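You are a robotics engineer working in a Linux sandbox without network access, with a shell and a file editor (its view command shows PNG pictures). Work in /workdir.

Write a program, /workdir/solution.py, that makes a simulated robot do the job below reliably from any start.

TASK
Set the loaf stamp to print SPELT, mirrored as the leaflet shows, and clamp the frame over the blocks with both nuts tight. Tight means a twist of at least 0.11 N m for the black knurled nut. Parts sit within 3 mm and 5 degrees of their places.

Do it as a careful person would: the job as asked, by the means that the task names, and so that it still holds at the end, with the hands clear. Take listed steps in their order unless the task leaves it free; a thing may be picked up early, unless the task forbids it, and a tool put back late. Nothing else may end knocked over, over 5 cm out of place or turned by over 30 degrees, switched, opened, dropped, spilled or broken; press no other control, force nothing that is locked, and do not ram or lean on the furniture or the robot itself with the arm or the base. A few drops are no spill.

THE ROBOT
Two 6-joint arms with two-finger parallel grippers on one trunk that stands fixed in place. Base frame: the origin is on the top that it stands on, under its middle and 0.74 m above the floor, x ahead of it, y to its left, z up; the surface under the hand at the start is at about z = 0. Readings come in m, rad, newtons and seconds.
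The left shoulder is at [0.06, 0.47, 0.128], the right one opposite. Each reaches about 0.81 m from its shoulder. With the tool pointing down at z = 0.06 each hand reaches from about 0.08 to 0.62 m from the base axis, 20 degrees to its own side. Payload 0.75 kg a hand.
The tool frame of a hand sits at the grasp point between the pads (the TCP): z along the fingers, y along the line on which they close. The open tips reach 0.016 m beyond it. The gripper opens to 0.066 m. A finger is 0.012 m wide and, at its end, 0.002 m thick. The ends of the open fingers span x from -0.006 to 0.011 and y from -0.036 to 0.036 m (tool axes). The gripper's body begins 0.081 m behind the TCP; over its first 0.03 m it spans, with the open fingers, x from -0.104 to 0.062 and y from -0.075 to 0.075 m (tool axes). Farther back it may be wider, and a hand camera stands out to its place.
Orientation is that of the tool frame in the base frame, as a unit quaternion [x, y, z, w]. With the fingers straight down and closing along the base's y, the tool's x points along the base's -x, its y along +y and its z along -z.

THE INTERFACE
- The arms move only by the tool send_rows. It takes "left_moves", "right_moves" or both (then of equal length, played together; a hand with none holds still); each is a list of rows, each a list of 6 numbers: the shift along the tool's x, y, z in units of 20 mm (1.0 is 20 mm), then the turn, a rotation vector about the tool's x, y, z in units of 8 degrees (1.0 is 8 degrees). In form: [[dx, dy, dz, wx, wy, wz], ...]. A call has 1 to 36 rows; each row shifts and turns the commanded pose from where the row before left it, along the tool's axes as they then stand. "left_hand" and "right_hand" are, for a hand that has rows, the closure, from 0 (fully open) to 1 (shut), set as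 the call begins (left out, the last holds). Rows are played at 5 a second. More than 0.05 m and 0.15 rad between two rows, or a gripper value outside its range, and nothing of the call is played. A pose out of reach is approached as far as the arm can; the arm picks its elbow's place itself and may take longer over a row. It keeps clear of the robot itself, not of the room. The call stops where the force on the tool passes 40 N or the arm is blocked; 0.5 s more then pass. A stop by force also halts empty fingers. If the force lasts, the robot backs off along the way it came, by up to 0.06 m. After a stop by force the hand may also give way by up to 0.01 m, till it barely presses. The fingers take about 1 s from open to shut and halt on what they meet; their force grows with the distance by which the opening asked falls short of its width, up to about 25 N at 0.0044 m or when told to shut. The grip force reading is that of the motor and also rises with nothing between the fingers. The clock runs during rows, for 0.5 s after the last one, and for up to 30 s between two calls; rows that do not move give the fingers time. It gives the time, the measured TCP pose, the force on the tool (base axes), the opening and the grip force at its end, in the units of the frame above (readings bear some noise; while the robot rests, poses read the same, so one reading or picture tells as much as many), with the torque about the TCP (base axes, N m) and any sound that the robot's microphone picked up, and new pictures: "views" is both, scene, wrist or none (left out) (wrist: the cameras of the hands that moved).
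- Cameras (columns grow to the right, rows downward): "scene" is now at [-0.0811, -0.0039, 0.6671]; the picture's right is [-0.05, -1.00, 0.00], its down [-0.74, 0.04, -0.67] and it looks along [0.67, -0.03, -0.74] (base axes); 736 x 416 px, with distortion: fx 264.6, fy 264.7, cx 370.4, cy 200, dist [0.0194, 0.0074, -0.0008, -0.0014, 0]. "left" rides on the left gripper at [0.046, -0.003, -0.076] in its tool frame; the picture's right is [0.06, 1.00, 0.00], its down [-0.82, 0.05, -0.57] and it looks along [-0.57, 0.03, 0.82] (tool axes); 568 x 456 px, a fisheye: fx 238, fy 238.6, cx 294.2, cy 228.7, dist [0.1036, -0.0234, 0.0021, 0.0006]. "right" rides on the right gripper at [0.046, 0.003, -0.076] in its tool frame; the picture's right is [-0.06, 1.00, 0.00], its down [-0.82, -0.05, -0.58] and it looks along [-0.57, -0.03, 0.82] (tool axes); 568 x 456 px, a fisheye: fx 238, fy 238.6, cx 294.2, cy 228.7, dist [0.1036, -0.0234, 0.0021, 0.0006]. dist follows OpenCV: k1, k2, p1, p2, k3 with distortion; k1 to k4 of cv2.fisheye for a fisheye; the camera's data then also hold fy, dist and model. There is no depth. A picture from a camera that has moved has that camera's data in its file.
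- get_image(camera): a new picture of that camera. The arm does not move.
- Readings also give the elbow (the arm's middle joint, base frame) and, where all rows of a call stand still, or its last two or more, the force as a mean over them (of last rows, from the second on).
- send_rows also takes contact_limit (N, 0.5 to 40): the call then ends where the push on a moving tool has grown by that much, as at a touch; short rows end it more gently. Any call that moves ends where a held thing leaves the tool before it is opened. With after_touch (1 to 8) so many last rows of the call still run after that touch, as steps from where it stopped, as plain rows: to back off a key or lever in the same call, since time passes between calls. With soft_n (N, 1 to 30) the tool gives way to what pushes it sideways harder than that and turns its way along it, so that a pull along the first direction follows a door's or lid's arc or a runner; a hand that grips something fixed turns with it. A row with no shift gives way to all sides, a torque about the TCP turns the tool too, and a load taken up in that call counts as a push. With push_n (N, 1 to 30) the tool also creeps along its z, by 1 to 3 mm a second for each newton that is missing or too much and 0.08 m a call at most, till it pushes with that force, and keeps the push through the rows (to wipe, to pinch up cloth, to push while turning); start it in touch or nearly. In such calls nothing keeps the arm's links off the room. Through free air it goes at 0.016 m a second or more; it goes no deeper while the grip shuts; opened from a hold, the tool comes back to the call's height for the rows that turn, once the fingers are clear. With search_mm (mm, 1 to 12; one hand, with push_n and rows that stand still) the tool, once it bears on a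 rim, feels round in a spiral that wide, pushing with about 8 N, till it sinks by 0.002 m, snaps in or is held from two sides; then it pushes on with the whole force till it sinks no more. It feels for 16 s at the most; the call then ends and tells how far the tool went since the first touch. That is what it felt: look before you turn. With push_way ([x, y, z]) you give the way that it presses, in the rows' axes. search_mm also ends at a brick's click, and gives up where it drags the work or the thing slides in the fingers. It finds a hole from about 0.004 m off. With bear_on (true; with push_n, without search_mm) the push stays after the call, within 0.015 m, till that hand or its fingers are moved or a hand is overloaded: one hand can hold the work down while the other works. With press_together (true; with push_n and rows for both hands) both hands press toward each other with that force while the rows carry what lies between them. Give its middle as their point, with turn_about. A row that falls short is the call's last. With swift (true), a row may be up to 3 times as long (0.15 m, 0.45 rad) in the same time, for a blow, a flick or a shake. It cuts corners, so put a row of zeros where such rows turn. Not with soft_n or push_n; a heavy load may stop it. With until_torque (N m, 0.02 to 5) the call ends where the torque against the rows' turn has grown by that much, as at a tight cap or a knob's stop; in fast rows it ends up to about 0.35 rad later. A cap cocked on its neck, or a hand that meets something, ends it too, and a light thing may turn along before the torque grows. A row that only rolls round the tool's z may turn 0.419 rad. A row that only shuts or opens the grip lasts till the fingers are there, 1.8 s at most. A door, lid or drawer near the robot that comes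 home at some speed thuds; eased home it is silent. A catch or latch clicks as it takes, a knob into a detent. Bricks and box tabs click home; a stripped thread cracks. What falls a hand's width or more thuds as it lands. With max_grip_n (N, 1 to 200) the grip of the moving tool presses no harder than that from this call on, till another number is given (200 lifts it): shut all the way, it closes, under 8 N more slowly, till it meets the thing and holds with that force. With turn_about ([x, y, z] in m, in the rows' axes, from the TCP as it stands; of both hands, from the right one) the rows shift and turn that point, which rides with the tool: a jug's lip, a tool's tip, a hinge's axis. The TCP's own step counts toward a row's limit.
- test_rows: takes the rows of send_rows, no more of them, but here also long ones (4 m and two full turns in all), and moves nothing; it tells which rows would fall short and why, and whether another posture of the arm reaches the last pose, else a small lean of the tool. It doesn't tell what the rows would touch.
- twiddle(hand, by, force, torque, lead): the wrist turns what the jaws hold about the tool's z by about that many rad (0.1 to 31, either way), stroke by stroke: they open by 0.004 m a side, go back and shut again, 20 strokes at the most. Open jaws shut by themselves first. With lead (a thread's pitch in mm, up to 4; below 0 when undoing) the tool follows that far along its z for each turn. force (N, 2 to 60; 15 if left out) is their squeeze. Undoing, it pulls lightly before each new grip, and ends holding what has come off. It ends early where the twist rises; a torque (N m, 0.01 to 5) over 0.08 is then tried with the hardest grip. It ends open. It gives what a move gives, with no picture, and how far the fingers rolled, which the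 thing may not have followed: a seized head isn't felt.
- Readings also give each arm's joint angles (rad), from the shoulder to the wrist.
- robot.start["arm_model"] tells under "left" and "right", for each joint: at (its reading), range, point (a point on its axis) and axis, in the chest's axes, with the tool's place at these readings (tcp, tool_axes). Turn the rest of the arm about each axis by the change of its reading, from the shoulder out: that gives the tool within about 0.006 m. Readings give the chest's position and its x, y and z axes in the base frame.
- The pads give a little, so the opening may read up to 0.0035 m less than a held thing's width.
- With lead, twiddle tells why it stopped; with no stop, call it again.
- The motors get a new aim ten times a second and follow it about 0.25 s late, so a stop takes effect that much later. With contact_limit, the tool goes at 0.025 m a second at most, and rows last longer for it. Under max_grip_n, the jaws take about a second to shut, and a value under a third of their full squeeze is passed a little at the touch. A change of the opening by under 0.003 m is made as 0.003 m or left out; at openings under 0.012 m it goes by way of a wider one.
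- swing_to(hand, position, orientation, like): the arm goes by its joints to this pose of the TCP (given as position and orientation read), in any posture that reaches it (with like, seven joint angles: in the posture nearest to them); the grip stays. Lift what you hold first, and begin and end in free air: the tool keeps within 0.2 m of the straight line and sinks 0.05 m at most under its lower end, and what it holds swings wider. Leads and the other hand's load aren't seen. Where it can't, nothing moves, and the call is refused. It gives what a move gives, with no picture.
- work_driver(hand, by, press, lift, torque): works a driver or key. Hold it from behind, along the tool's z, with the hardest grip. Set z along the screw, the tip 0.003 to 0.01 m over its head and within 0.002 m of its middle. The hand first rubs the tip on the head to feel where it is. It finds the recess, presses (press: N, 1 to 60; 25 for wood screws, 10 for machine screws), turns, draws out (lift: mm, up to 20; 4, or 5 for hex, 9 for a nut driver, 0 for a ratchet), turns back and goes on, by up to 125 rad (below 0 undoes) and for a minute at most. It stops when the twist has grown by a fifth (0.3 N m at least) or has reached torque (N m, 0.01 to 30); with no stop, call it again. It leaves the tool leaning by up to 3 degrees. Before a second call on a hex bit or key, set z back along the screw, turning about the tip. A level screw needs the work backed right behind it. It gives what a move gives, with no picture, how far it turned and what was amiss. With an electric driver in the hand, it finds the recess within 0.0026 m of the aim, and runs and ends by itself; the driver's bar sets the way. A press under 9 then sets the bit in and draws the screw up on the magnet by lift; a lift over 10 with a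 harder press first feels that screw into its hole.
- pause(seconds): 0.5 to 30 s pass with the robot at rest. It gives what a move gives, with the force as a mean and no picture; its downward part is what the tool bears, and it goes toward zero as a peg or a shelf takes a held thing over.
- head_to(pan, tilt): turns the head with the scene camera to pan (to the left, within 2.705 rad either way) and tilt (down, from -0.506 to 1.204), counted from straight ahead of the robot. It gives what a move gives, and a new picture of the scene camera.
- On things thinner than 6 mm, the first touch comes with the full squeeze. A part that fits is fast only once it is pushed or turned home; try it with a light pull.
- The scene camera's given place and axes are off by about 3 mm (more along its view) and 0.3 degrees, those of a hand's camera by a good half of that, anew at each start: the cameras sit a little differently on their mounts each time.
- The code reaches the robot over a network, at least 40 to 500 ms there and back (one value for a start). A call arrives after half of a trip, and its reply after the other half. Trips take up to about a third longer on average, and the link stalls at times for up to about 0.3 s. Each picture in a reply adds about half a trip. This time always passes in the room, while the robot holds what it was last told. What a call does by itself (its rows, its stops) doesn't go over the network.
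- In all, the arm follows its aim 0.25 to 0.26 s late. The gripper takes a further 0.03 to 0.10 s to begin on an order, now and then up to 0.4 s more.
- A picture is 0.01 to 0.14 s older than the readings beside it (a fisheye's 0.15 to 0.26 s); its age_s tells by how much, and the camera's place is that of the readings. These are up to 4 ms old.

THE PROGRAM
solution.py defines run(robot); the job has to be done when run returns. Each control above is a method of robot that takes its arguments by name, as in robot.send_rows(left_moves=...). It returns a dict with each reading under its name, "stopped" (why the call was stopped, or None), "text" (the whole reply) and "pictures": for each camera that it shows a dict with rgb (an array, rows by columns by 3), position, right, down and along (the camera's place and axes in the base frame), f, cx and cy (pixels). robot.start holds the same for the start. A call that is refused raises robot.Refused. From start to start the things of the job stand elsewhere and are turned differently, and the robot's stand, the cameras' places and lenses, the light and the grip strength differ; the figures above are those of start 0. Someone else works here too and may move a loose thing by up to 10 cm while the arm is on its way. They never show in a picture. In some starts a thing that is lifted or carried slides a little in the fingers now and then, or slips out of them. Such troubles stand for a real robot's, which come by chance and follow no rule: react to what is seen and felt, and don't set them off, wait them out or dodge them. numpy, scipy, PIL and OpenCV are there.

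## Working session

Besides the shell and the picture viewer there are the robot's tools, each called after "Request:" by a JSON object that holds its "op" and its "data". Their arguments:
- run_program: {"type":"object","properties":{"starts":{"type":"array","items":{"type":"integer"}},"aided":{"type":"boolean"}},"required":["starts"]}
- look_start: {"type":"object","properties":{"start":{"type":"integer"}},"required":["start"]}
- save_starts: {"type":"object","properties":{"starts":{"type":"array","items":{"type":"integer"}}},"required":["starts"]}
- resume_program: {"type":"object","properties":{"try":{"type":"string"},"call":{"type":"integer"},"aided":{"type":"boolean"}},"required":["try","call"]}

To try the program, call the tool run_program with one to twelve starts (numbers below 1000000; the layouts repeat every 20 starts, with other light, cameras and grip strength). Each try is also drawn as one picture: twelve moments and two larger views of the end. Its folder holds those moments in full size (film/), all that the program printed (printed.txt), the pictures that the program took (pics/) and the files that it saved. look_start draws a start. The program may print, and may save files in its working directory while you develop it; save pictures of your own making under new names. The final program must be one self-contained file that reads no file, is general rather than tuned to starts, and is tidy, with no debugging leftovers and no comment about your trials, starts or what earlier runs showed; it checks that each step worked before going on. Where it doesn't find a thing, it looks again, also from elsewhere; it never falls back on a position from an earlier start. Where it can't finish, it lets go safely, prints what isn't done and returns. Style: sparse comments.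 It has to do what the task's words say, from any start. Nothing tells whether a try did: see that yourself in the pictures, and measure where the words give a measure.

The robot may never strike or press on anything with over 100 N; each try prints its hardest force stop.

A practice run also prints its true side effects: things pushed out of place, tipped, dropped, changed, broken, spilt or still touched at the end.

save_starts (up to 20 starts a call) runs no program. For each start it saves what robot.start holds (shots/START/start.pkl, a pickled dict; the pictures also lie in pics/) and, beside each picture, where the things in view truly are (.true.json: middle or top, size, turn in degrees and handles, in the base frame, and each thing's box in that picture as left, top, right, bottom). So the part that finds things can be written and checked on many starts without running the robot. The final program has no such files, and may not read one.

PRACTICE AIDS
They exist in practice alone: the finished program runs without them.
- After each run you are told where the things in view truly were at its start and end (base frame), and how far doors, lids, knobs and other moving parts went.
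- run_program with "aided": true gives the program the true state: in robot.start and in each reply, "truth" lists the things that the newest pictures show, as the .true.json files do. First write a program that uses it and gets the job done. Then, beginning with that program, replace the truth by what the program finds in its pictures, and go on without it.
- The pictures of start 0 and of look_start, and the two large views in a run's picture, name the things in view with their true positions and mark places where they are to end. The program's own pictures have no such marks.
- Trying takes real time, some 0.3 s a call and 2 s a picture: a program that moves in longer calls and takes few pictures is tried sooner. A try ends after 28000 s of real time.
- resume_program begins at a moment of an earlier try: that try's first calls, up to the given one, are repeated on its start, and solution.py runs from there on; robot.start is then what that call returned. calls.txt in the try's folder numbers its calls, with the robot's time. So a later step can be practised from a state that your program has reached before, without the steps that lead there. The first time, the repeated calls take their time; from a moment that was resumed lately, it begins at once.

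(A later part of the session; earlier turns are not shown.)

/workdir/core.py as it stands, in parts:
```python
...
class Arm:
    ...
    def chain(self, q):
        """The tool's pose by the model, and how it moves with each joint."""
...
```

View /workdir/start0/pics/000_scene.png

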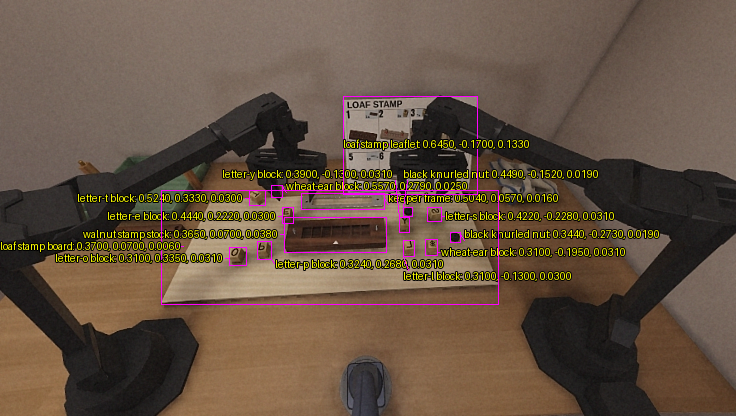

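```bash
cd /workdir; ls runs runs/010* ; cat runs/010*/log.txt | head -120; cat mv.py mont.py; ls shots | head -30
```

```text
runs:
002_start1
003_start0
004_start3
004_start9
005_start15
005_start3
005_start9
006_start15
006_start3
007_start0
007_start11
007_start15
007_start3
008_start3
009_start3
010_start3
011_start3

runs/010_start3:
calls.txt
film
film.png
log.txt
moves.pkl
ov
pics
printed.txt
rec.pkl
solution.py
[5] frame 0.09 keeper fra d[ 0.6 -2.7 -0. ] yaw 0.0 tilt 0.0/0
[6]   stock 0.99 465 [ 6.1 13.2 -6.8][4.4 0.5 1.7] walnut sta d[14.5 -8.5 -6.8] yaw 2.0 tilt 4.4/0
[6] learn left [ -4.1   0.8   0.5  56.2  48.7 -36.7  12.    6.1   3.9  -0.4   0.3  -0.2   0.2   0.5   0.2] max misfit 0.1
[7]   stock 0.94 496 [ 0.1 -1.4  1.4][-0.6 -0.4 -0.5] walnut sta d[-0.7 -2.6  1.4] yaw -0.2 tilt 0.7/0
[7] learn left [-14.   -4.7  -4.9  54.7  62.  -45.6  10.2   1.5  -2.    0.3   0.1  -2.    0.5  -2.1   0.2] max misfit 1.2
[8]   stock 0.90 485 [ 0.8 -2.  -0.3][-0.2  0.  -0.3] walnut sta d[-1.2 -3.3 -0.3] yaw -0.0 tilt 0.2/0
[8] learn left [-15.5  -2.7  -4.5  56.   57.3 -46.6  10.1   2.1   0.1   1.2  -0.   -1.   -1.7  -1.7   0.2] max misfit 1.6
[9]   stock 0.96 404 [-0.4 -1.2  0.5][ 0.3 -0.3 -0.1] walnut sta d[-0.3 -2.   0.5] yaw 0.2 tilt 0.4/0
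[9] learn left [-22.2  -0.4  -6.1  54.8  58.6 -52.5   7.8  -0.5   0.1   1.3   0.6  -1.5   1.4  -1.7   0.2] max misfit 1.6
[10]   stock 0.96 216 [0.2 0.6 0.3][ 0.2 -0.3  0. ] walnut sta d[ 1.4 -2.7  0.3] yaw 0.3 tilt 0.4/0
[10] learn left [-21.5   1.2  -5.6  54.3  58.  -51.7   7.9  -0.5   1.    1.3   0.8  -1.5   1.   -3.1   0.2] max misfit 1.3
[15]   stock 0.96 465 [ 13.3  11.5 -13.2][-0.7 -4.  -2.4] walnut sta d[ 12.3 -16.2 -13.2] yaw -2.2 tilt 4.1/0
[15] learn right [  2.3  -5.3  -2.5  40.2 -53.7 -40.1  -8.1  -9.1   0.8   0.3  -0.3  -0.1  -0.5  -0.2  -0.2] max misfit 0.1
[16]   stock 0.93 483 [ 1.  -0.5  1.1][0.  0.2 0.3] walnut sta d[ 0.2 -3.4  1.1] yaw 0.5 tilt 0.2/0
[16] learn right [ -2.1  -5.1  -9.7  38.6 -45.9 -44.1  -8.   -7.4  -2.6   2.3   0.6  -1.7  -0.5   1.5  -0.2] max misfit 0.7
[17]   stock 0.88 485 [-2.5 -0.8  0.5][-0.3 -0.2  0. ] walnut sta d[-0.1  0.1  0.5] yaw 0.3 tilt 0.3/0
[17] learn right [ -2.1  -6.5  -9.5  38.1 -47.4 -44.4  -6.9  -8.7  -3.1   3.7   1.7  -1.7   0.9   2.2  -0.2] max misfit 0.6
[18]   stock 0.34 422 [-11.4  -3.1  -2.3][11.9 -0.3  0. ] walnut sta d[-1.1  8.9 -2.1] yaw 0.3 tilt 11.9/0
[19]   stock 1.00 223 [0.  0.9 0.1][0.6 0.2 0. ] walnut sta d[ 1.7 -2.4  0.1] yaw 0.3 tilt 0.6/0
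[19] learn right [  2.   -6.5  -7.6  38.4 -48.1 -40.4  -5.1  -9.5  -2.5   3.6   1.6  -1.8   3.    1.4  -0.2] max misfit 2.3
[20]   stock 0.98 407 [ 0.1 -0.5  0.4][-0.2 -0.2  0.3] walnut sta d[ 0.3 -2.5  0.4] yaw 0.5 tilt 0.3/0
[20] learn right [  2.3  -8.2  -5.9  38.  -49.  -39.1  -5.   -9.4  -3.4   3.4   1.4  -2.1   2.4   1.   -0.2] max misfit 2.8
[23] found frame None 0.00 keeper fra d[ 0.6 -2.7 -0. ] yaw 0.0 tilt 0.0/0
[23] found block P 0.96 letter-p b d[-0.4 -2.4 -0.3] yaw -0.1 tilt 0.0/0
[23] found block O 0.95 letter-o b d[-0.4 -2.6 -1.2] yaw -0.5 tilt 0.0/0
[23] found block E 0.91 letter-e b d[-0.4 -1.9  0.4] yaw -1.0 tilt 0.0/0
[23] found block ear 0.94 wheat-ear  d[-0.1 -1.8 -0.1] yaw 0.4 tilt 0.0/0
[23] found block T 0.96 letter-t b d[-0.9 -1.8 -0.2] yaw 0.2 tilt 0.0/0
[23] found block ear 0.90 wheat-ear  d[ 3.3 -3.2 -0.7] yaw -0.2 tilt 0.0/0
[23] found block L 0.96 letter-l b d[ 3.  -3.6  0.6] yaw -0.2 tilt 0.0/0
[23] found nut None 1.00 black knur d[ 4.7 -3.2 -2.6] yaw 66.0 tilt 0.0/0
[23] found block Y 0.96 letter-y b d[ 3.7 -2.  -0.2] yaw -0.1 tilt 0.0/0
[23] found block S 0.95 letter-s b d[ 4.5 -2.6 -1.3] yaw -0.0 tilt 0.0/0
[23] found nut None 1.00 black knur d[ 5.8 -0.9 -0.6] yaw 9.0 tilt 0.0/0
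[23] PLAN block ear at [398. 239.  12.] left turn 0 lean 0 cost 0.0 to [365. 152.  34.] final
[25]   see block ear 0.83 like 0.94 True wheat-ear  d[-0.1 -1.9 -0.5] yaw 0.2 tilt 0.4/0
[30]   grip w 28.8 miss [-0.  -0.2 -0.4]
[31]   held 0.85 like 0.76 [-0.4 -0.   0.8][-0.1 -0.7  0.1] wheat-ear  d[-0.  -2.3  0.7] yaw 0.3 tilt 0.6/0
[31]   stock 0.96 287 [-0.1 -0.2  0.3][ 0.2 -0.1 -0.1] walnut sta d[ 0.6 -2.3  0.3] yaw 0.2 tilt 0.2/0
[33]   held 0.84 like 0.76 [0.  0.1 0.1][ 0.1 -0.1  0. ] wheat-ear  d[ 0.8 -2.7  0.7] yaw 0.4 tilt 0.6/0
[33]   stock 0.93 289 [0.1 0.3 0.4][ 0.  -0.1  0.1] walnut sta d[ 0.8 -2.4  0.4] yaw 0.3 tilt 0.1/0
[38]   hover [ 0.2 -0.1 12.1][-0.   0.1  0.2] F [1.3, -1.7, -1.4]
[39]   hover [0.3 0.3 0.2][-0.   0.1  0.1] F [3.3, -1.6, 5.3]
[41]   see block ear 0.91 like 0.88 True wheat-ear  d[ 0.5 -2.9  0.1] yaw -0.0 tilt 0.6/0
[41]   SEATED -3 [0.8 0.  0.4][-0.2 -0.6 -0.3]
[41] PLAN block ear at [ 321. -245.   12.] right turn 180 lean 0 cost 0.0 to [366. -16.  34.] final
[43]   see block ear 0.90 like 0.88 True wheat-ear  d[ 3.9 -4.1 -0.5] yaw -0.1 tilt 0.9/0
[48]   grip w 28.8 miss [-1.  -0.5 -0.2]
[49]   held 0.81 like 0.77 [-0.4 -0.1  0.4][-0.   1.3  0.2] wheat-ear  d[ 0.6 -2.7 -0.4] yaw 0.6 tilt 2.0/1
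[49]   stock 0.86 213 [-0.4  0.9 -0.5][ 0.3 -0.  -0. ] walnut sta d[ 1.7 -2.  -0.5] yaw 0.3 tilt 0.3/0
[51]   held 0.79 like 0.77 [-0.1 -0.  -0.1][-0.1  0.   0.1] wheat-ear  d[ 0.8 -3.1 -0.1] yaw 0.4 tilt 0.2/1
[51]   stock 0.79 268 [ 0.8 -1.1 -0.4][ 0.3 -0.1  0.1] walnut sta d[ 0.7 -2.8 -0.4] yaw 0.4 tilt 0.3/0
[57]   hover [-0.8  0.  15.5][0.  0.1 0.3] F [1.7, 1.5, -0.4]
[58]   hover [0.1 0.4 0.1][-0.   0.2 -0.1] F [-3.3, -4.3, -1.0]
[60]   see block ear 0.93 like 0.89 True wheat-ear  d[ 1.7 -2.5 -0.3] yaw 0.4 tilt 1.0/0
[60]   SEATED 3 [-0.5  0.7 -0. ][0.7 0.8 0.1]
[60] PLAN block S at [ 422. -298.   11.] right turn 0 lean 10 cost 1.0 to [366.  11.  34.] final
[61]   see block S 0.89 like 0.90 True letter-s b d[ 4.8 -2.   0. ] yaw -0.1 tilt 0.7/0
[67]   grip w 28.8 miss [ 0.3 -0.3  0.8]
[68]   held 0.88 like 0.82 [-0.6 -0.1  0.4][-0.4 -0.1  0.2] letter-s b d[ 0.7 -2.4 -0.9] yaw 0.4 tilt 0.4/1
[68]   stock 0.96 135 [-0.8  0.1 -0.5][ 0.2 -0.2 -0.2] walnut sta d[ 0.8 -2.  -0.5] yaw 0.2 tilt 0.3/0
[71]   held 0.87 like 0.82 [ 0.3  0.1 -0.1][ 0.2 -0.3  0.2] letter-s b d[ 0.3 -2.4 -0.8] yaw 0.5 tilt 0.1/1
[71]   stock 0.95 161 [ 0.3  0.3 -1.5][ 0.4 -0.1  0.1] walnut sta d[ 1.1 -2.3 -1.5] yaw 0.3 tilt 0.4/0
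[73]   hover [ 0.3  0.1 12.1][ 0.  -0.  -0.2] F [5.3, 8.5, 1.2]
[74]   hover [-0.3  1.   0.9][-0.   0.   0.3] F [-5.1, -7.6, -3.3]
[76]   see block S 0.96 like 0.94 True letter-s b d[ 0.3 -2.9 -1.3] yaw 0.6 tilt 1.2/0
[76]   SEATED 2 [-0.3  0.8 -1. ][-0.7 -1.   0.3]
[76] PLAN block P at [310. 268.  12.] left turn 180 lean 0 cost 0.0 to [366.  40.  34.] final
[78]   see block P 0.90 like 0.95 True letter-p b d[-0.1 -3.5 -0.3] yaw 0.3 tilt 0.3/0
[82]   grip w 28.8 miss [-0.4  0.3  0.8]
[83]   held 0.87 like 0.78 [-0.6  0.1  0.2][ 0.3  0.4 -0.1] letter-p b d[ 1.  -2.1 -0.1] yaw 0.3 tilt 0.6/0
[83]   stock 0.91 136 [-0.5 -0.2 -0. ][ 0.2  0.1 -0. ] walnut sta d[ 0.8 -1.7 -0. ] yaw 0.3 tilt 0.2/0
[87]   held 0.85 like 0.78 [-0.5  0.  -0.5][ 0.1  0.4 -0.1] letter-p b d[ 0.8 -2.5 -0.7] yaw -0.0 tilt 0.7/0
[87]   stock 0.90 136 [0.1 0.2 0.1][ 0.2  0.1 -0. ] walnut sta d[ 1.  -1.9  0.1] yaw 0.2 tilt 0.2/0
[93]   hover [-1.8 -2.  10.3][-0.3  0.3  0. ] F [-4.3, 5.0, -3.1]
[94]   hover [ 0.1  0.3 -0.5][ 0.1 -0.1 -0. ] F [-1.1, 0.7, -1.2]
[96]   see block P 0.94 like 0.90 True letter-p b d[ 0.7 -2.2  0.1] yaw 0.2 tilt 0.3/0
[96]   SEATED 1 [ 0.3 -0.3  0.4][ 0.2  0.2 -0.1]
[96] PLAN block E at [441. 313.  12.] left turn 0 lean 0 cost 0.0 to [366.  68.  34.] final
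[97]   see block E 0.89 like 0.95 True letter-e b d[-0.6 -1.6  0.9] yaw -0.2 tilt 0.4/0
[100]   grip w 28.8 miss [0.3 0.2 0.5]
[101]   held 0.88 like 0.79 [ 0.1 -0.1  0.3][-0.3 -0.8  0. ] letter-e b d[ 0.6 -1.9  0.1] yaw 0.1 tilt 0.9/0
[101]   stock 0.94 187 [ 0.4 -0.4  0.1][ 0.1 -0.1  0. ] walnut sta d[ 0.6 -2.3  0.1] yaw 0.2 tilt 0.1/0
[105]   held 0.91 like 0.79 [ 0.  -0.   0.1][-0.1 -0.1 -0. ] letter-e b d[ 0.9 -1.9  0.8] yaw 0.3 tilt 0.1/1
[105]   stock 0.91 175 [-0.   0.1  0.2][ 0.1 -0.2  0. ] walnut sta d[ 0.6 -2.3  0.2] yaw 0.2 tilt 0.2/0
[109]   hover [ 0.4 -0.4 13.2][-0.  -0.1  0.1] F [-1.1, 1.4, -2.2]
[110]   hover [0.2 0.2 0.1][ 0.4 -0.3 -0.1] F [1.5, -2.6, 0.9]
[112]   see block E 0.95 like 0.90 True letter-e b d[-0. -2.  1.] yaw 0.2 tilt 0.3/0
[112]   SEATED 0 [-0.3 -0.5  0.3][ 0.3 -0.1 -0.1]
[112] PLAN block L at [ 313. -134.   12.] right turn 0 lean 0 cost 0.0 to [256.   7.  12.] RELAY
[114]   see block L 0.05 like 0.36 False letter-l b d[ 27.8 -56.7   0.7] yaw -4.2 tilt 0.3/0
[114] Traceback (most recent call last):
  File "/workdir/harness.py", line 91, in drive
    try: (fn or c.run)(rec)
         ~~~~~~~~~~~~~^^^^^
  File "/workdir/core.py", line 1112, in run
    Job(robot).work()
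    ~~~~~~~~~~~~~~~^^
  File "/workdir/core.py", line 1107, in work
    self.set_block(k, glyph)
    ~~~~~~~~~~~~~~^^^^^^^^^^
  File "/workdir/core.py", line 1080, in set_block
    arm, goal = self.fetch(lambda: self.find_block(glyph, self.pocket(k)),
                ~~~~~~~~~~^^^^^^^^^^^^^^^^^^^^^^^^^^^^^^^^^^^^^^^^^^^^^^^^
                           lambda: [self.pocket(k, turned) for turned in range(1 + (glyph == 'S'))],
                           ^^^^^^^^^^^^^^^^^^^^^^^^^^^^^^^^^^^^^^^^^^^^^^^^^^^^^^^^^^^^^^^^^^^^^^^^^
                           lambda grip: grip.turn % 180 == 0 and 0 <= grip.lean <= 30)
                           ^^^^^^^^^^^^^^^^^^^^^^^^^^^^^^^^^^^^^^^^^^^^^^^^^^^^^^^^^^^
  File "/workdir/core.py", line 1045, in fetch
    self.take(arm, thing, grip)
    ~~~~~~~~~^^^^^^^^^^^^^^^^^^
  File "/workdir/core.py", line 1001, in take
    raise Lost('the %s is not where it was' % thing.kind)
core.Lost: the block is not where it was

import pickle,sys,numpy as np
np.set_printoptions(precision=1,suppress=True,linewidth=200,formatter={'float':lambda x:'%5.1f'%x})
M=pickle.load(open(sys.argv[1]+'/moves.pkl','rb')); a,b=int(sys.argv[2]),int(sys.argv[3])
prev={}
for n,h,q,qr,way,free,bias,drag,d,held in M:
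    if a<=n<=b and h in prev: print(n,h[0],'ask',np.clip((q-prev[h])*1e3,-99,99),'short',(q-qr)*1e3,'bias',bias*1e3,'drag',drag*1e3,'d',d)
    prev[h]=qr
import sys, cv2, numpy as np
def mont(files, out, cols=3, scale=1.0, rot=True, crop=None):
    ims=[]
    for f in files:
        im=cv2.imread(f) if isinstance(f,str) else f
        if rot and (not isinstance(f,str) or 'scene' not in f): im=cv2.rotate(im,cv2.ROTATE_180)
        if crop: im=im[crop[1]:crop[3],crop[0]:crop[2]]
        im=cv2.resize(im,None,fx=scale,fy=scale,interpolation=cv2.INTER_CUBIC if scale>1 else cv2.INTER_AREA)
        if isinstance(f,str): cv2.putText(im,f.split('/')[-1][:-4],(4,14),0,0.5,(0,255,255),1)
        ims.append(im)
    h=max(i.shape[0] for i in ims); w=max(i.shape[1] for i in ims)
    rows=(len(ims)+cols-1)//cols
    M=np.zeros((rows*h,cols*w,3),np.uint8)
    for k,i in enumerate(ims): M[k//cols*h:k//cols*h+i.shape[0],k%cols*w:k%cols*w+i.shape[1]]=i
    cv2.imwrite(out,M)
if __name__=='__main__':
    mont(sys.argv[4:],sys.argv[1],int(sys.argv[2]),float(sys.argv[3]))
0
1
10
11
12
13
14
15
16
17
18
19
2
3
4
5
6
7
8
9
```

```bash
cd /workdir; python3 mv.py runs/010_start3 23 114
```

```text
23 r ask [-99.0  99.0 -99.0  23.1  99.0 -99.0] short [  0.3   2.6  -0.5   0.7   0.7   4.1] bias [  1.4   1.2  -3.6  -0.3   0.7   0.2] drag [  0.2   0.5   1.5   0.1  -1.9  -0.4] d [  0.1  -0.3   1.3]
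24 r ask [-68.5 -99.0  99.0  90.1 -19.7 -64.6] short [ -0.1  10.6  -2.9   0.9  -0.2  -4.2] bias [  1.5   2.4  -3.8   0.1   1.0   2.1] drag [  0.1   1.1   1.6   0.2  -1.7  -1.2] d [ -1.2  -0.8   1.4]
25 l ask [ 99.0  99.0 -99.0   2.0 -99.0  99.0] short [ -0.9   4.3   4.3   0.9  -7.9  -2.8] bias [  0.2   0.6   1.5  -0.8  -1.6   1.5] drag [  0.5  -1.3  -1.5  -1.0  -3.7   0.9] d [ -0.2  -0.1   2.9]
26 l ask [ -1.1  46.5  57.1   0.9 -99.0  -6.1] short [ -1.3  -1.2   4.1  -1.2  -2.9  -4.4] bias [  0.2   2.5   3.4  -0.8  -5.1   1.5] drag [  0.5  -0.4  -0.6  -1.0  -2.1   0.9] d [  0.2  -1.0   0.6]
27 l ask [ -1.3  36.7  37.5  -1.2 -74.2  -4.4] short [ -0.8   7.7 -11.5   2.1   5.8  -0.6] bias [ -0.5   1.9   5.3  -1.3  -6.4  -0.5] drag [  0.7  -0.7   0.2  -1.3  -1.5   1.8] d [ -1.9   1.3   0.1]
28 l ask [ -0.8   7.7 -11.5   2.1   5.8  -0.6] short [  1.5  -2.8  -5.5   0.0   3.8   3.6] bias [ -0.8   5.4   0.1  -0.4  -3.8  -0.7] drag [  0.9   0.9  -2.1  -1.7  -2.7   1.9] d [ -0.8   1.3  -2.5]
29 l ask [  1.5  -2.8  -5.5   0.0   3.8   3.6] short [ -0.6   0.3  -2.8   2.3   4.1  -6.3] bias [ -0.1   4.2  -2.4  -0.4  -2.1   0.9] drag [  0.6   0.3  -1.0  -1.7  -1.9   1.2] d [ -0.0   0.2  -0.6]
31 l ask [ 99.0  21.1 -99.0   1.3  99.0 -99.0] short [ -1.6   2.9  -3.6   3.6   1.6  -3.1] bias [ -0.4   4.3  -3.7  -0.4  -0.3  -2.0] drag [  0.5   0.2  -0.5  -1.7  -1.1  -0.1] d [ -0.5   0.5   0.2]
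32 l ask [  4.7  11.6  -0.6  -7.6  -5.4   4.1] short [  0.6  -6.8   2.9   0.3   0.4   2.3] bias [ -0.4   5.6  -5.3  -0.4   0.5  -2.0] drag [  0.5   0.8  -1.2  -1.7  -1.4  -0.1] d [  0.7  -0.3  -2.1]
33 l ask [  0.6  22.0  50.2  -0.0 -75.7   3.2] short [ -0.3   4.4   3.0   1.2  -2.8  -4.4] bias [ -0.1   2.5  -4.0  -0.3   0.6  -0.9] drag [  0.6  -0.5  -1.8  -1.7  -1.5   0.4] d [  0.5  -0.4   2.8]
34 l ask [ -1.4   9.0  -0.5   3.3   0.6  -5.6] short [  2.0   2.1  -0.3  -1.0   1.3   8.1] bias [ -0.2   4.5  -2.6  -0.3  -0.6  -2.9] drag [  0.5   0.3  -1.2  -1.7  -0.9  -0.5] d [  0.7   0.3   0.8]
35 l ask [  2.0   2.1  -0.3  -1.0   1.3   8.1] short [ -4.3  -1.4  -1.2   1.5   0.7  -2.1] bias [  0.7   5.4  -2.8  -0.7  -0.0   0.7] drag [  0.1   0.8  -1.1  -1.9  -0.7  -2.1] d [ -1.4  -0.8  -1.0]
36 l ask [ -4.3  -1.4  -1.2   1.5   0.7  -2.1] short [  2.0   2.8   0.5  -1.0  -0.0   5.2] bias [ -1.2   4.8  -2.8  -0.0   0.3  -0.2] drag [ -0.7   0.5  -1.1  -2.2  -0.5  -2.5] d [  0.7   0.3   1.4]
37 l ask [  2.0   2.8   0.5  -1.0  -0.0   5.2] short [  1.6  -2.8  -0.1  -1.2  -1.0  -3.8] bias [ -0.4   6.0  -2.5  -0.5   0.2   2.1] drag [ -1.1  -0.1  -1.2  -2.4  -0.5  -3.5] d [  0.1   0.6  -1.2]
38 l ask [  1.6  -2.8  -0.1  -1.2  -1.0  -3.8] short [ -0.6  -2.3   0.4   0.0   0.6  -3.7] bias [  0.4   4.8  -2.6  -1.0   0.2   0.4] drag [ -0.8  -0.7  -1.2  -2.2  -0.5  -4.0] d [ -0.1  -0.3  -0.9]
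39 l ask [ -0.6  17.0  23.9  -0.1 -42.3  -3.3] short [ -0.4   0.7   6.9   0.8  -8.9  -2.2] bias [  0.1   3.7  -2.6  -1.0   0.5  -1.3] drag [ -0.9  -0.2  -1.2  -2.2  -0.7  -3.3] d [  0.3  -0.4   2.2]
41 l ask [  0.3 -42.3 -56.3   2.7  90.7  -1.4] short [ -1.6   2.1  -3.7   0.4   0.8  -0.2] bias [  0.1   3.7  -2.6  -1.0   0.5  -1.3] drag [ -0.9  -0.2  -1.2  -2.2  -0.7  -3.3] d [ -1.0   0.2  -0.1]
42 l ask [-99.0 -99.0  99.0   8.7  99.0  99.0] short [  4.9  -3.0   2.7  -1.8  -0.1  12.3] bias [  0.1   4.6  -4.2  -1.0   0.9  -1.4] drag [ -0.9  -0.6  -0.5  -2.2  -0.5  -3.2] d [  1.0   0.2   0.2]
43 r ask [ 99.0  99.0 -99.0   1.2 -99.0  99.0] short [ -1.9  -1.5   0.9   0.3  -4.2  -5.1] bias [  1.5   7.1  -5.1   0.5   0.9   0.2] drag [  0.1  -1.1   1.0   0.4  -1.8  -0.4] d [ -0.9   0.1  -0.3]
44 r ask [ -5.6  43.9  55.3   0.4 -99.0 -10.3] short [ -5.1  -7.9   6.1   1.1  -4.5  -7.5] bias [  1.5   6.5  -4.7   0.5  -1.0   0.2] drag [  0.1  -1.4   1.2   0.4  -0.9  -0.4] d [ -0.5   1.7  -1.2]
45 r ask [ -5.1  -7.9   6.1   1.1  -4.5  -7.5] short [ -0.2  -3.2  -0.5  -0.1   1.1  -2.3] bias [ -0.8   2.9  -2.0   0.5  -3.0  -3.2] drag [  1.1  -2.9   2.4   0.4  -0.0   1.1] d [ -0.1  -0.0  -1.3]
46 r ask [ -0.2  38.8  34.8  -0.0 -76.3  -2.4] short [  0.8   1.4   1.1   0.1   5.2   3.0] bias [ -0.9   1.5  -2.3   0.4  -2.5  -4.2] drag [  1.2  -2.3   2.3   0.4  -0.3   1.6] d [  1.4   0.8   0.8]
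47 r ask [  0.8   1.4   1.1   0.1   5.2   3.0] short [ -0.7   2.0  -3.9  -0.2   0.8   1.3] bias [ -0.9   2.1  -1.8   0.4  -0.2  -2.9] drag [  1.2  -2.0   2.5   0.4  -1.3   1.0] d [ -1.0  -0.5  -0.3]
49 r ask [ 99.0  99.0 -99.0  -2.2  99.0 -99.0] short [  0.7   7.1   5.3   2.4   1.3   3.3] bias [ -1.2   3.0  -3.5   0.4   0.2  -2.3] drag [  1.0  -1.6   1.7   0.4  -1.1   1.2] d [  1.4   0.6   5.6]
50 r ask [  6.4  36.8 -34.0 -15.2  27.4  10.5] short [  1.3  -1.5   2.9   0.9  -0.3  -0.2] bias [ -1.2   6.2  -1.1   0.4   0.8  -2.3] drag [  1.0  -3.0   2.8   0.4  -1.4   1.2] d [  1.0  -0.2   0.0]
51 r ask [  1.3  -9.4  99.0   1.0 -94.0   1.6] short [  1.1   0.7  -2.0  -0.7  -3.2   2.4] bias [ -0.6   5.5   0.2   0.9   0.6  -2.4] drag [  1.3  -3.3   2.2   0.2  -1.5   1.2] d [ -0.2  -1.1  -0.2]
52 r ask [  2.7  -5.9  12.6  -3.5 -10.2   3.8] short [ -1.5  -2.6  -4.6  -0.1   3.1  -2.4] bias [ -0.1   5.8  -0.7   0.5  -0.8  -1.3] drag [  1.5  -3.4   1.8   0.0  -0.8   1.7] d [ -1.0   0.1  -2.8]
53 r ask [ -1.5  -2.6  -4.6  -0.1   3.1  -2.4] short [  0.9  -1.7  -3.3  -2.5   3.2  -0.2] bias [ -0.8   4.7  -2.8   0.5   0.6  -2.4] drag [  1.2  -2.9   0.9   0.1  -1.5   1.2] d [ -0.1  -0.1  -1.9]
54 r ask [  0.9  -1.7  -3.3  -2.5   3.2  -0.2] short [  1.1  -0.9   3.6   0.3  -1.4   1.1] bias [ -0.4   3.9  -4.3   0.5   2.0  -2.4] drag [  1.0  -2.6   1.6   0.1  -0.8   1.2] d [  0.8  -0.1   0.6]
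55 r ask [  1.1  -0.9   3.6   0.3  -1.4   1.1] short [ -0.5   0.5  -5.2  -1.4   3.6  -0.9] bias [  0.1   3.5  -2.7   0.6   1.4  -2.4] drag [  1.3  -2.4   0.8   0.0  -1.1   1.2] d [ -0.6   0.0  -1.3]
56 r ask [ -0.5   0.5  -5.2  -1.4   3.6  -0.9] short [  1.2   0.3  -5.0   1.2   3.8  -0.0] bias [ -0.1   3.7  -5.0   0.6   3.0  -2.9] drag [  1.2  -2.5  -0.2   0.0  -1.8   1.1] d [  0.6  -0.7  -1.3]
57 r ask [  1.2   0.3  -5.0   1.2   3.8  -0.0] short [ -0.7  -0.6   9.6  -0.6  -6.7   5.4] bias [  0.4   3.8  -7.3   1.2   4.7  -2.9] drag [  0.9  -2.4   0.8  -0.2  -1.1   1.1] d [ -0.1   0.8   2.5]
58 r ask [ -0.7   2.6  53.7  -0.7 -54.0   6.4] short [  1.6   3.6   0.2  -2.0  -1.0   0.8] bias [  0.1   3.8  -3.0   0.9   1.7  -2.9] drag [  0.8  -2.4  -1.1  -0.4  -2.4   1.1] d [  0.4  -0.2   2.1]
60 r ask [  0.1   0.5 -99.0  -0.4  99.0  -2.3] short [ -1.1  -9.4   3.3   0.5  -2.8   3.7] bias [  0.1   3.8  -3.0   0.9   1.7  -2.9] drag [  0.8  -2.4  -1.1  -0.4  -2.4   1.1] d [ -0.5   0.1  -4.3]
61 r ask [-99.0 -99.0  99.0  99.0 -99.0 -99.0] short [  0.6  15.2 -18.2   0.1  11.5   0.9] bias [  0.1  -0.4  -1.5   0.9   0.5  -1.2] drag [  0.8  -4.0  -1.8  -0.4  -3.0   0.3] d [ -2.3  -1.3   1.2]
62 r ask [  2.1  52.5  30.1   3.4 -73.7  -7.4] short [ -0.1  -3.3  13.9  -1.2 -10.2   4.4] bias [  0.1   6.4  -9.6   0.9   5.6  -0.8] drag [  0.8  -1.0  -4.0  -0.4  -4.0   0.1] d [  1.9   1.2   2.4]
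63 r ask [ -0.1  -3.3  13.9  -1.2 -10.2   4.4] short [  0.2  -2.4   3.6  -1.8   2.0  -0.5] bias [  0.1   5.0  -3.4   0.4   1.0   1.2] drag [  0.8  -1.6  -1.2  -0.6  -2.0  -0.7] d [  1.2   0.8  -0.1]
64 r ask [  0.2  -2.4   3.6  -1.8   2.0  -0.5] short [ -0.2  -1.6   1.4   1.9   1.2  -0.3] bias [  0.1   3.9  -1.7  -0.4   1.9   1.0] drag [  0.8  -1.1  -0.5  -0.2  -2.3  -0.8] d [  0.7  -0.1  -0.4]
65 r ask [ -0.2  32.5  35.6   5.1 -66.4 -10.1] short [  0.0   0.3  -5.0  -0.3   1.8   1.2] bias [  0.1   3.2  -1.1   0.5   2.5   0.8] drag [  0.8  -0.8  -0.2  -0.6  -2.1  -0.8] d [ -1.2  -0.5  -1.1]
66 r ask [  0.0   0.3  -5.1  -0.3   1.8   1.2] short [  0.1   0.2   2.8   0.7  -4.8   1.7] bias [  0.1   3.3  -3.4   0.3   3.3   1.4] drag [  0.8  -0.7  -1.2  -0.7  -2.5  -1.0] d [  0.0  -0.1   0.9]
68 r ask [ 99.0  99.0 -99.0 -37.2  99.0  99.0] short [  1.7   1.0   5.1   0.7  -6.7  -1.4] bias [  0.1   3.3  -2.1   0.3   1.1   2.1] drag [  0.8  -0.7  -1.8  -0.7  -3.4  -0.7] d [  0.7  -0.9   2.1]
69 r ask [  4.1  15.3  -6.2  -1.6  -4.0   7.7] short [ -1.3  -0.0  -2.1   1.4  -4.6  -4.4] bias [  0.1   3.8   0.2   0.3  -1.9   1.5] drag [  0.8  -0.9  -0.8  -0.7  -2.1  -0.4] d [ -1.1  -0.8  -0.9]
70 r ask [ -1.3  -0.0  -2.1   1.4  -4.6  -4.4] short [ -0.9   2.0  -9.0   1.3  13.3  -3.9] bias [ -0.5   3.8  -0.8   0.9  -3.9  -0.5] drag [  0.5  -1.0  -0.3  -1.0  -1.2  -1.3] d [  0.3   0.9  -1.4]
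71 r ask [ -0.9   3.4  75.2   2.5 -71.8 -12.3] short [  0.4  -7.4   6.8  -0.6  -2.4   1.2] bias [ -0.9   3.8  -4.8   1.5   2.0  -2.2] drag [  0.7  -1.0   1.5  -0.7  -3.8  -0.5] d [  0.5   0.5  -2.1]
72 r ask [  2.1  -9.3  16.7  -7.8 -11.8   5.8] short [ -1.3  -3.7  -6.2   2.1   6.2   3.8] bias [ -0.7   0.4  -1.7   1.2   0.9  -1.7] drag [  0.6  -2.4   2.8  -0.8  -3.3  -0.7] d [ -0.4  -0.1  -4.0]
73 r ask [ -1.3  -3.7  -6.2   2.1   6.2   3.8] short [ -0.4  -0.2  -2.6  -0.2   3.6  -2.9] bias [ -1.3  -1.3  -4.5   2.2   3.7   0.0] drag [  0.4  -1.7   1.6  -1.3  -4.0   0.0] d [ -0.2   0.3  -0.9]
74 r ask [ -0.4   6.3  35.5   0.7 -40.8  -7.1] short [ -1.2   5.1   0.2   0.1  -5.9   3.3] bias [ -1.5  -1.4  -5.6   2.1   5.4  -1.3] drag [  0.5  -1.7   2.1  -1.3  -3.3  -0.5] d [ -1.0  -0.3   2.9]
76 r ask [ -0.5  -9.3 -99.0   0.9  99.0  10.0] short [ -0.8   0.3   5.0   1.7  -4.5  -1.4] bias [ -1.5  -1.4  -5.6   2.1   5.4  -1.3] drag [  0.5  -1.7   2.1  -1.3  -3.3  -0.5] d [ -0.1   0.1   1.7]
77 r ask [-99.0 -99.0  99.0 -91.2  22.6  99.0] short [  1.4   1.7   4.4  -1.1  -4.0  -0.8] bias [ -1.5  -1.2  -3.4   2.9   3.4  -1.9] drag [  0.5  -1.7   1.1  -1.6  -4.0  -0.8] d [  0.1  -0.0   1.7]
78 l ask [ 99.0  99.0 -99.0  -1.5 -99.0  99.0] short [ -5.5  -0.6   1.8   2.2  -1.5  -9.1] bias [  2.3   3.3  -3.1  -1.8   0.9   4.2] drag [ -1.9  -0.0   0.1  -2.6  -0.5  -0.8] d [ -0.6  -1.2   0.3]
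79 l ask [ -3.6  54.7  53.8   2.2 -99.0   0.8] short [ -1.0   3.3  -3.1   0.0  -1.2   1.1] bias [  2.3   3.0  -2.2  -1.8   0.2   4.2] drag [ -1.9  -0.1   0.4  -2.6  -0.2  -0.8] d [ -1.1   0.5   0.3]
80 l ask [ -1.0  51.3  32.9   0.1 -85.2   1.0] short [ -2.2  -6.0   6.3   4.3  -1.6  -4.9] bias [  1.9   4.5  -3.6  -1.8  -0.4   4.7] drag [ -1.7   0.5  -0.2  -2.6   0.0  -0.5] d [  1.2  -1.0  -0.4]
81 l ask [ -2.2  -6.0   6.3   4.3  -1.6  -4.9] short [ -1.3   4.3  -2.8   2.3  -0.6  -4.2] bias [  0.9   1.8  -0.8  -1.8  -1.1   2.5] drag [ -1.3  -0.7   1.1  -2.6   0.4  -1.5] d [ -0.7   0.5   0.7]
83 l ask [ 99.0  99.0 -99.0   0.3  99.0  99.0] short [  0.0  -0.5   4.2   2.4  -1.3  -3.2] bias [  0.3   3.7  -2.1  -0.8  -1.3   0.6] drag [ -1.0  -1.5   0.5  -2.1   0.5  -0.7] d [  0.8  -0.3   1.0]
84 l ask [ -1.4  -2.8  22.6   6.8 -20.9  -2.7] short [  0.8  -2.5   8.2  -0.8  -2.1  -2.0] bias [  0.3   3.5  -0.2  -0.8  -1.9   0.6] drag [ -1.0  -1.6   1.4  -2.1   0.7  -0.7] d [  1.0  -1.0   1.2]
85 l ask [  0.8  -2.5   8.2  -0.8  -2.1  -2.0] short [ -1.3  -0.4  -3.7  -0.6  -2.1   0.7] bias [  0.6   2.4   3.5  -1.1  -2.9  -0.3] drag [ -1.2  -1.1   3.0  -2.3   1.2  -0.3] d [ -1.4   0.6  -1.3]
86 l ask [ -1.3  -0.4  -3.7  -0.6  -2.1   0.7] short [ -1.5   1.4  -2.3   1.3   6.7   0.3] bias [  0.1   2.2   1.8  -1.4  -3.8  -0.0] drag [ -1.4  -1.1   2.2  -2.1   1.6  -0.4] d [  0.0  -1.0   0.0]
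87 l ask [ -1.5  17.2  57.5   1.3 -69.0   0.1] short [ -1.1  -0.2   1.0   2.2  -0.7   1.2] bias [ -0.6   2.8   0.8  -0.8  -0.8   0.1] drag [ -1.1  -1.3   2.7  -2.4   0.2  -0.3] d [ -0.1  -0.2   0.2]
88 l ask [ -2.7  -1.5   4.9   6.9  -7.6   0.6] short [  1.5  -1.0  -1.4  -1.8  -1.9   0.6] bias [ -1.1   2.7   1.2   0.2  -1.1   0.1] drag [ -0.9  -1.4   2.9  -2.0   0.4  -0.3] d [ -0.1   0.9  -0.9]
89 l ask [  1.5  -1.0  -1.4  -1.8  -1.9   0.6] short [  0.8  -0.2   3.8  -1.7   2.7  -0.4] bias [ -0.4   2.3   0.6  -0.6  -2.0   0.4] drag [ -1.2  -1.2   2.6  -2.3   0.7  -0.2] d [  0.9  -1.2   1.0]
90 l ask [  0.8  -0.2   3.8  -1.7   2.7  -0.4] short [ -0.1  -0.1   2.4   2.3  -5.6   3.1] bias [ -0.1   2.2   2.3  -1.4  -0.8   0.2] drag [ -1.0  -1.1   1.9  -2.0   0.2  -0.3] d [  0.0   0.7   0.6]
91 l ask [ -0.1  -0.1   2.4   2.3  -5.6   3.1] short [ -0.4  -0.2  -1.7   2.0  -4.1  -5.3] bias [ -0.1   2.2   3.4  -0.4  -3.3   1.6] drag [ -1.0  -1.1   2.3  -2.4  -0.9  -0.9] d [ -0.5   1.1  -0.6]
92 l ask [ -0.4  -0.2  -1.7   2.0  -4.1  -5.3] short [ -0.5  -0.0   0.4   0.6   6.6   0.7] bias [ -0.1   2.2   2.6   0.6  -5.1  -0.7] drag [ -1.0  -1.1   2.0  -2.0  -0.1  -2.0] d [  0.7  -1.2   0.1]
93 l ask [ -0.5  -0.0   0.4   0.6   6.6   0.7] short [ -0.6   0.3  -9.7  -1.5   1.0  -0.5] bias [ -0.1   2.2   2.8   0.8  -2.1  -0.4] drag [ -1.0  -1.1   1.9  -1.9  -1.4  -2.1] d [ -1.8   1.5  -2.7]
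94 l ask [ -0.6  12.7  19.4  -1.5 -40.5  -0.9] short [ -0.1   2.2   1.1   1.1  -1.4  -0.3] bias [ -0.4   2.2  -1.5   0.1  -1.7  -0.6] drag [ -0.9  -1.1  -0.0  -2.2  -1.2  -2.2] d [  0.2  -0.0   1.5]
96 l ask [  0.4 -25.2 -75.4  -0.6  99.0  -0.5] short [  0.7  -1.0   6.0  -1.7  -1.7   2.2] bias [ -0.4   2.2  -1.5   0.1  -1.7  -0.6] drag [ -0.9  -1.1  -0.0  -2.2  -1.2  -2.2] d [  0.6  -0.9   1.3]
97 l ask [-99.0 -99.0  99.0  -7.2 -99.0 -99.0] short [ -0.0   2.7  -5.5   0.3   5.4   3.2] bias [ -0.4   1.8   1.2   0.1  -2.5   0.4] drag [ -0.9  -0.9  -1.2  -2.2  -1.5  -1.8] d [ -0.5   0.2  -0.4]
98 l ask [ -0.5  42.6  47.1   0.3 -87.1  17.4] short [ -0.4  -0.6   3.9   0.7  -3.1  -2.5] bias [ -0.4   3.0  -1.3   0.1  -0.1   0.4] drag [ -0.9  -0.4  -2.3  -2.2  -2.6  -1.8] d [  0.6  -0.3   0.8]
99 l ask [ -0.4  37.0  37.4   0.8 -74.2  -2.6] short [ -0.1  -0.8   2.6   0.4  -4.5  -3.7] bias [ -0.6   2.7   0.5   0.1  -1.4  -0.8] drag [ -0.9  -0.5  -1.5  -2.2  -2.0  -2.3] d [ -0.0   0.0   0.3]
101 l ask [ 99.0  99.0 -99.0  -0.4  99.0 -99.0] short [  1.2   2.2  -6.5   1.7   6.7   2.8] bias [ -0.6   2.4   1.6   0.3  -3.4  -2.5] drag [ -0.8  -0.7  -1.0  -2.1  -1.1  -1.6] d [  0.6   0.8  -0.9]
102 l ask [  8.0  11.1  -7.3 -11.1   5.2  11.6] short [  0.5  -2.1  -2.9  -1.9  -2.0   2.4] bias [ -0.6   3.3  -1.3   0.3  -0.4  -2.5] drag [ -0.8  -0.3  -2.3  -2.1  -2.5  -1.6] d [ -0.8   0.9  -1.9]
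103 l ask [  0.5  -2.1  -2.9  -1.9  -2.0   2.4] short [ -0.2  -1.5   0.9  -1.1   5.5   1.4] bias [ -0.4   2.4  -2.6  -0.5  -1.3  -1.4] drag [ -0.7  -0.7  -1.7  -1.8  -2.9  -1.1] d [  0.5  -1.2  -0.5]
104 l ask [ -0.2  -1.5   0.9  -1.1   5.5   1.4] short [ -0.3  -1.3   1.2   1.3  -1.5   1.3] bias [ -0.5   1.7  -2.2  -1.0   1.1  -0.7] drag [ -0.8  -0.4  -1.9  -1.6  -4.0  -0.8] d [  0.1   0.1  -0.3]
105 l ask [ -0.3  18.3  56.2   1.1 -76.0   2.3] short [ -0.7  -1.8   9.4   1.4  -8.8  -2.2] bias [ -0.5   1.1  -1.7  -0.4   0.5  -0.2] drag [ -0.8  -0.1  -1.7  -1.8  -4.0  -0.5] d [  0.3  -0.6   1.9]
106 l ask [ -0.9  -0.9  11.3   1.2 -11.6  -2.0] short [  1.1   0.5   0.0  -1.4  -2.8  -0.9] bias [ -0.5   0.3   2.6   0.2  -3.5  -1.1] drag [ -0.8  -0.5   0.2  -1.5  -2.2  -1.0] d [ -0.1   0.6   0.2]
107 l ask [  1.1   0.5   0.0  -1.4  -2.8  -0.9] short [ -0.3  -1.5   0.8   0.3  -1.8   3.4] bias [  0.0   0.5   2.6  -0.4  -4.8  -1.6] drag [ -1.0  -0.6   0.2  -1.8  -1.7  -0.8] d [ -0.2   0.1  -0.5]
108 l ask [ -0.3  -1.5   0.8   0.3  -1.8   3.4] short [ -0.1  -0.3   0.3  -1.1   2.7  -1.7] bias [ -0.1  -0.1   2.6  -0.3  -5.6  -0.0] drag [ -1.1  -0.9   0.2  -1.9  -1.3  -1.5] d [  0.1  -0.6  -0.1]
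109 l ask [ -0.1  -0.3   0.2  -1.1   2.7  -1.7] short [ -0.4   0.3   0.3  -1.4  -0.2  -1.8] bias [ -0.1  -0.3   2.7  -0.3  -4.3  -0.8] drag [ -1.1  -0.8   0.3  -1.9  -1.9  -1.8] d [ -0.3  -0.3   0.2]
110 l ask [ -0.4  14.6  27.2  -1.5 -41.5  -1.2] short [ -0.9   8.3  -7.3   2.5   7.6   0.3] bias [ -0.1  -0.3   2.7  -0.9  -4.4  -1.6] drag [ -1.1  -0.8   0.3  -1.6  -1.9  -1.4] d [  0.0   0.0   2.1]
112 l ask [ -0.8 -30.0 -68.8   2.5  99.0  -3.1] short [ -0.8   4.7  -7.0  -0.1   4.6  -0.8] bias [ -0.1  -0.3   2.7  -0.9  -4.4  -1.6] drag [ -1.1  -0.8   0.3  -1.6  -1.9  -1.4] d [ -0.8   0.3   0.3]
113 l ask [-99.0 -99.0  99.0  13.4  86.0  99.0] short [ -4.3   3.4  -3.8  -0.7   0.0  -3.9] bias [ -0.1   1.8  -0.5  -0.9  -2.3  -1.9] drag [ -1.1  -1.8   1.7  -1.6  -1.0  -1.3] d [ -1.4  -0.4  -0.4]
114 r ask [ 99.0  99.0 -99.0  -0.9 -99.0  99.0] short [ -1.4   1.8  -0.8  -1.8  -1.7  -1.2] bias [ -0.9  -0.4  -1.4   2.4   1.5  -2.3] drag [  0.2  -2.1   2.0  -1.4  -4.0  -1.0] d [ -1.1   0.2   0.6]
```

```bash
cd /workdir; cat > gains.py <<'EOF'
import pickle,sys,numpy as np, core as c, glob
np.set_printoptions(precision=1,suppress=True,linewidth=200)
data=[]
for d in sys.argv[1:]:
    M=pickle.load(open(d+'/moves.pkl','rb')); start,log=pickle.load(open(d+'/rec.pkl','rb'))
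    class R: pass
    r=R(); r.start=start
    for h in ('left','right'):
        arm=c.Arm(r,h); seq=[]; prev=None
        for n,hh,q,qr,way,free,bias,drag,dd,held in M:
            if hh!=h: continue
            if prev is not None and free: seq.append((q-qr+bias+way*drag,way,q-prev,arm.chain(q)[1][:3]))
            prev=qr
        data.append(seq)
def sim(gb,gd,small):
    E=[];Es=[]
    for seq in data:
        b=np.zeros(6); d=np.zeros(6)
        for need,way,ask,J in seq:
            s=(need-b-way*d)*np.abs(way)
            (Es if np.abs(ask).max()<0.02 else E).append(J@s*1e3)
            g=np.where(np.abs(ask)>0.012,1,small)
            b+=gb*s*g; d+=gd*s*way*g
    E=np.array(E);Es=np.array(Es)
    return np.sqrt((E**2).mean(0)),np.sqrt((Es**2).mean(0))
for gb,gd,small in [(0,0,1),(.45,.2,1),(.25,.1,1),(.15,.1,1),(.1,.05,1),(.25,.1,.3),(.15,.05,.3),(.3,0,1)]:
    print(gb,gd,small,*[np.round(x,2).tolist() for x in sim(gb,gd,small)])
for seq in data:
    need=np.array([s[0] for s in seq]); way=np.array([s[1] for s in seq]); ask=np.array([s[2] for s in seq])
    for nm,m in (('big',np.abs(ask)>0.012),('small',np.abs(ask)<=0.012)):
      for w in (1,-1):
        print(nm,w,np.array([need[(way[:,j]==w)&m[:,j],j].mean() if ((way[:,j]==w)&m[:,j]).any() else np.nan for j in range(6)])*1e3,np.array([need[(way[:,j]==w)&m[:,j],j].std() if ((way[:,j]==w)&m[:,j]).any() else np.nan for j in range(6)])*1e3)
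EOF
python3 gains.py runs/010_start3
```

```text
0 0 1 [0.88, 0.88, 1.86] [0.66, 0.69, 1.61]
0.45 0.2 1 [0.83, 0.9, 1.52] [0.71, 0.73, 1.49]
0.25 0.1 1 [0.76, 0.84, 1.41] [0.66, 0.66, 1.42]
0.15 0.1 1 [0.76, 0.82, 1.43] [0.65, 0.66, 1.44]
0.1 0.05 1 [0.77, 0.82, 1.53] [0.61, 0.63, 1.4]
0.25 0.1 0.3 [0.78, 0.83, 1.42] [0.69, 0.62, 1.57]
0.15 0.05 0.3 [0.77, 0.83, 1.54] [0.63, 0.61, 1.42]
0.3 0 1 [0.76, 0.92, 1.64] [0.72, 0.72, 1.36]
big 1 [ 0.4  3.  -0.7 -1.2 -3.4  0.3] [0.6 3.  4.8 2.9 2.7 4.7]
big -1 [-0.6  3.6 -0.9  0.3 -0.3 -2.8] [3.5 2.  4.2 2.4 3.5 4.8]
small 1 [-0.9  2.5  0.8 -2.4 -2.9 -1.7] [1.  2.8 3.7 1.3 2.4 2.4]
small -1 [ 0.6  3.2 -1.3  1.3 -1.2  0.8] [1.3 2.  1.8 0.9 3.7 2.9]
big 1 [ 1.1  2.1 -1.7 -0.1 -2.6  0.3] [0.2 3.2 5.5 0.9 2.6 2.1]
big -1 [ 0.2  4.5 -3.2  0.1  2.   0.9] [1.5 4.9 3.8 2.5 4.5 3. ]
small 1 [ 0.5 -2.3 -2.8  0.3  0.2 -1. ] [1.  4.2 2.7 0.6 2.8 1.8]
small -1 [-1.8  4.  -3.2  1.9  4.1 -2. ] [1.1 3.  5.6 1.8 5.3 3.5]
```

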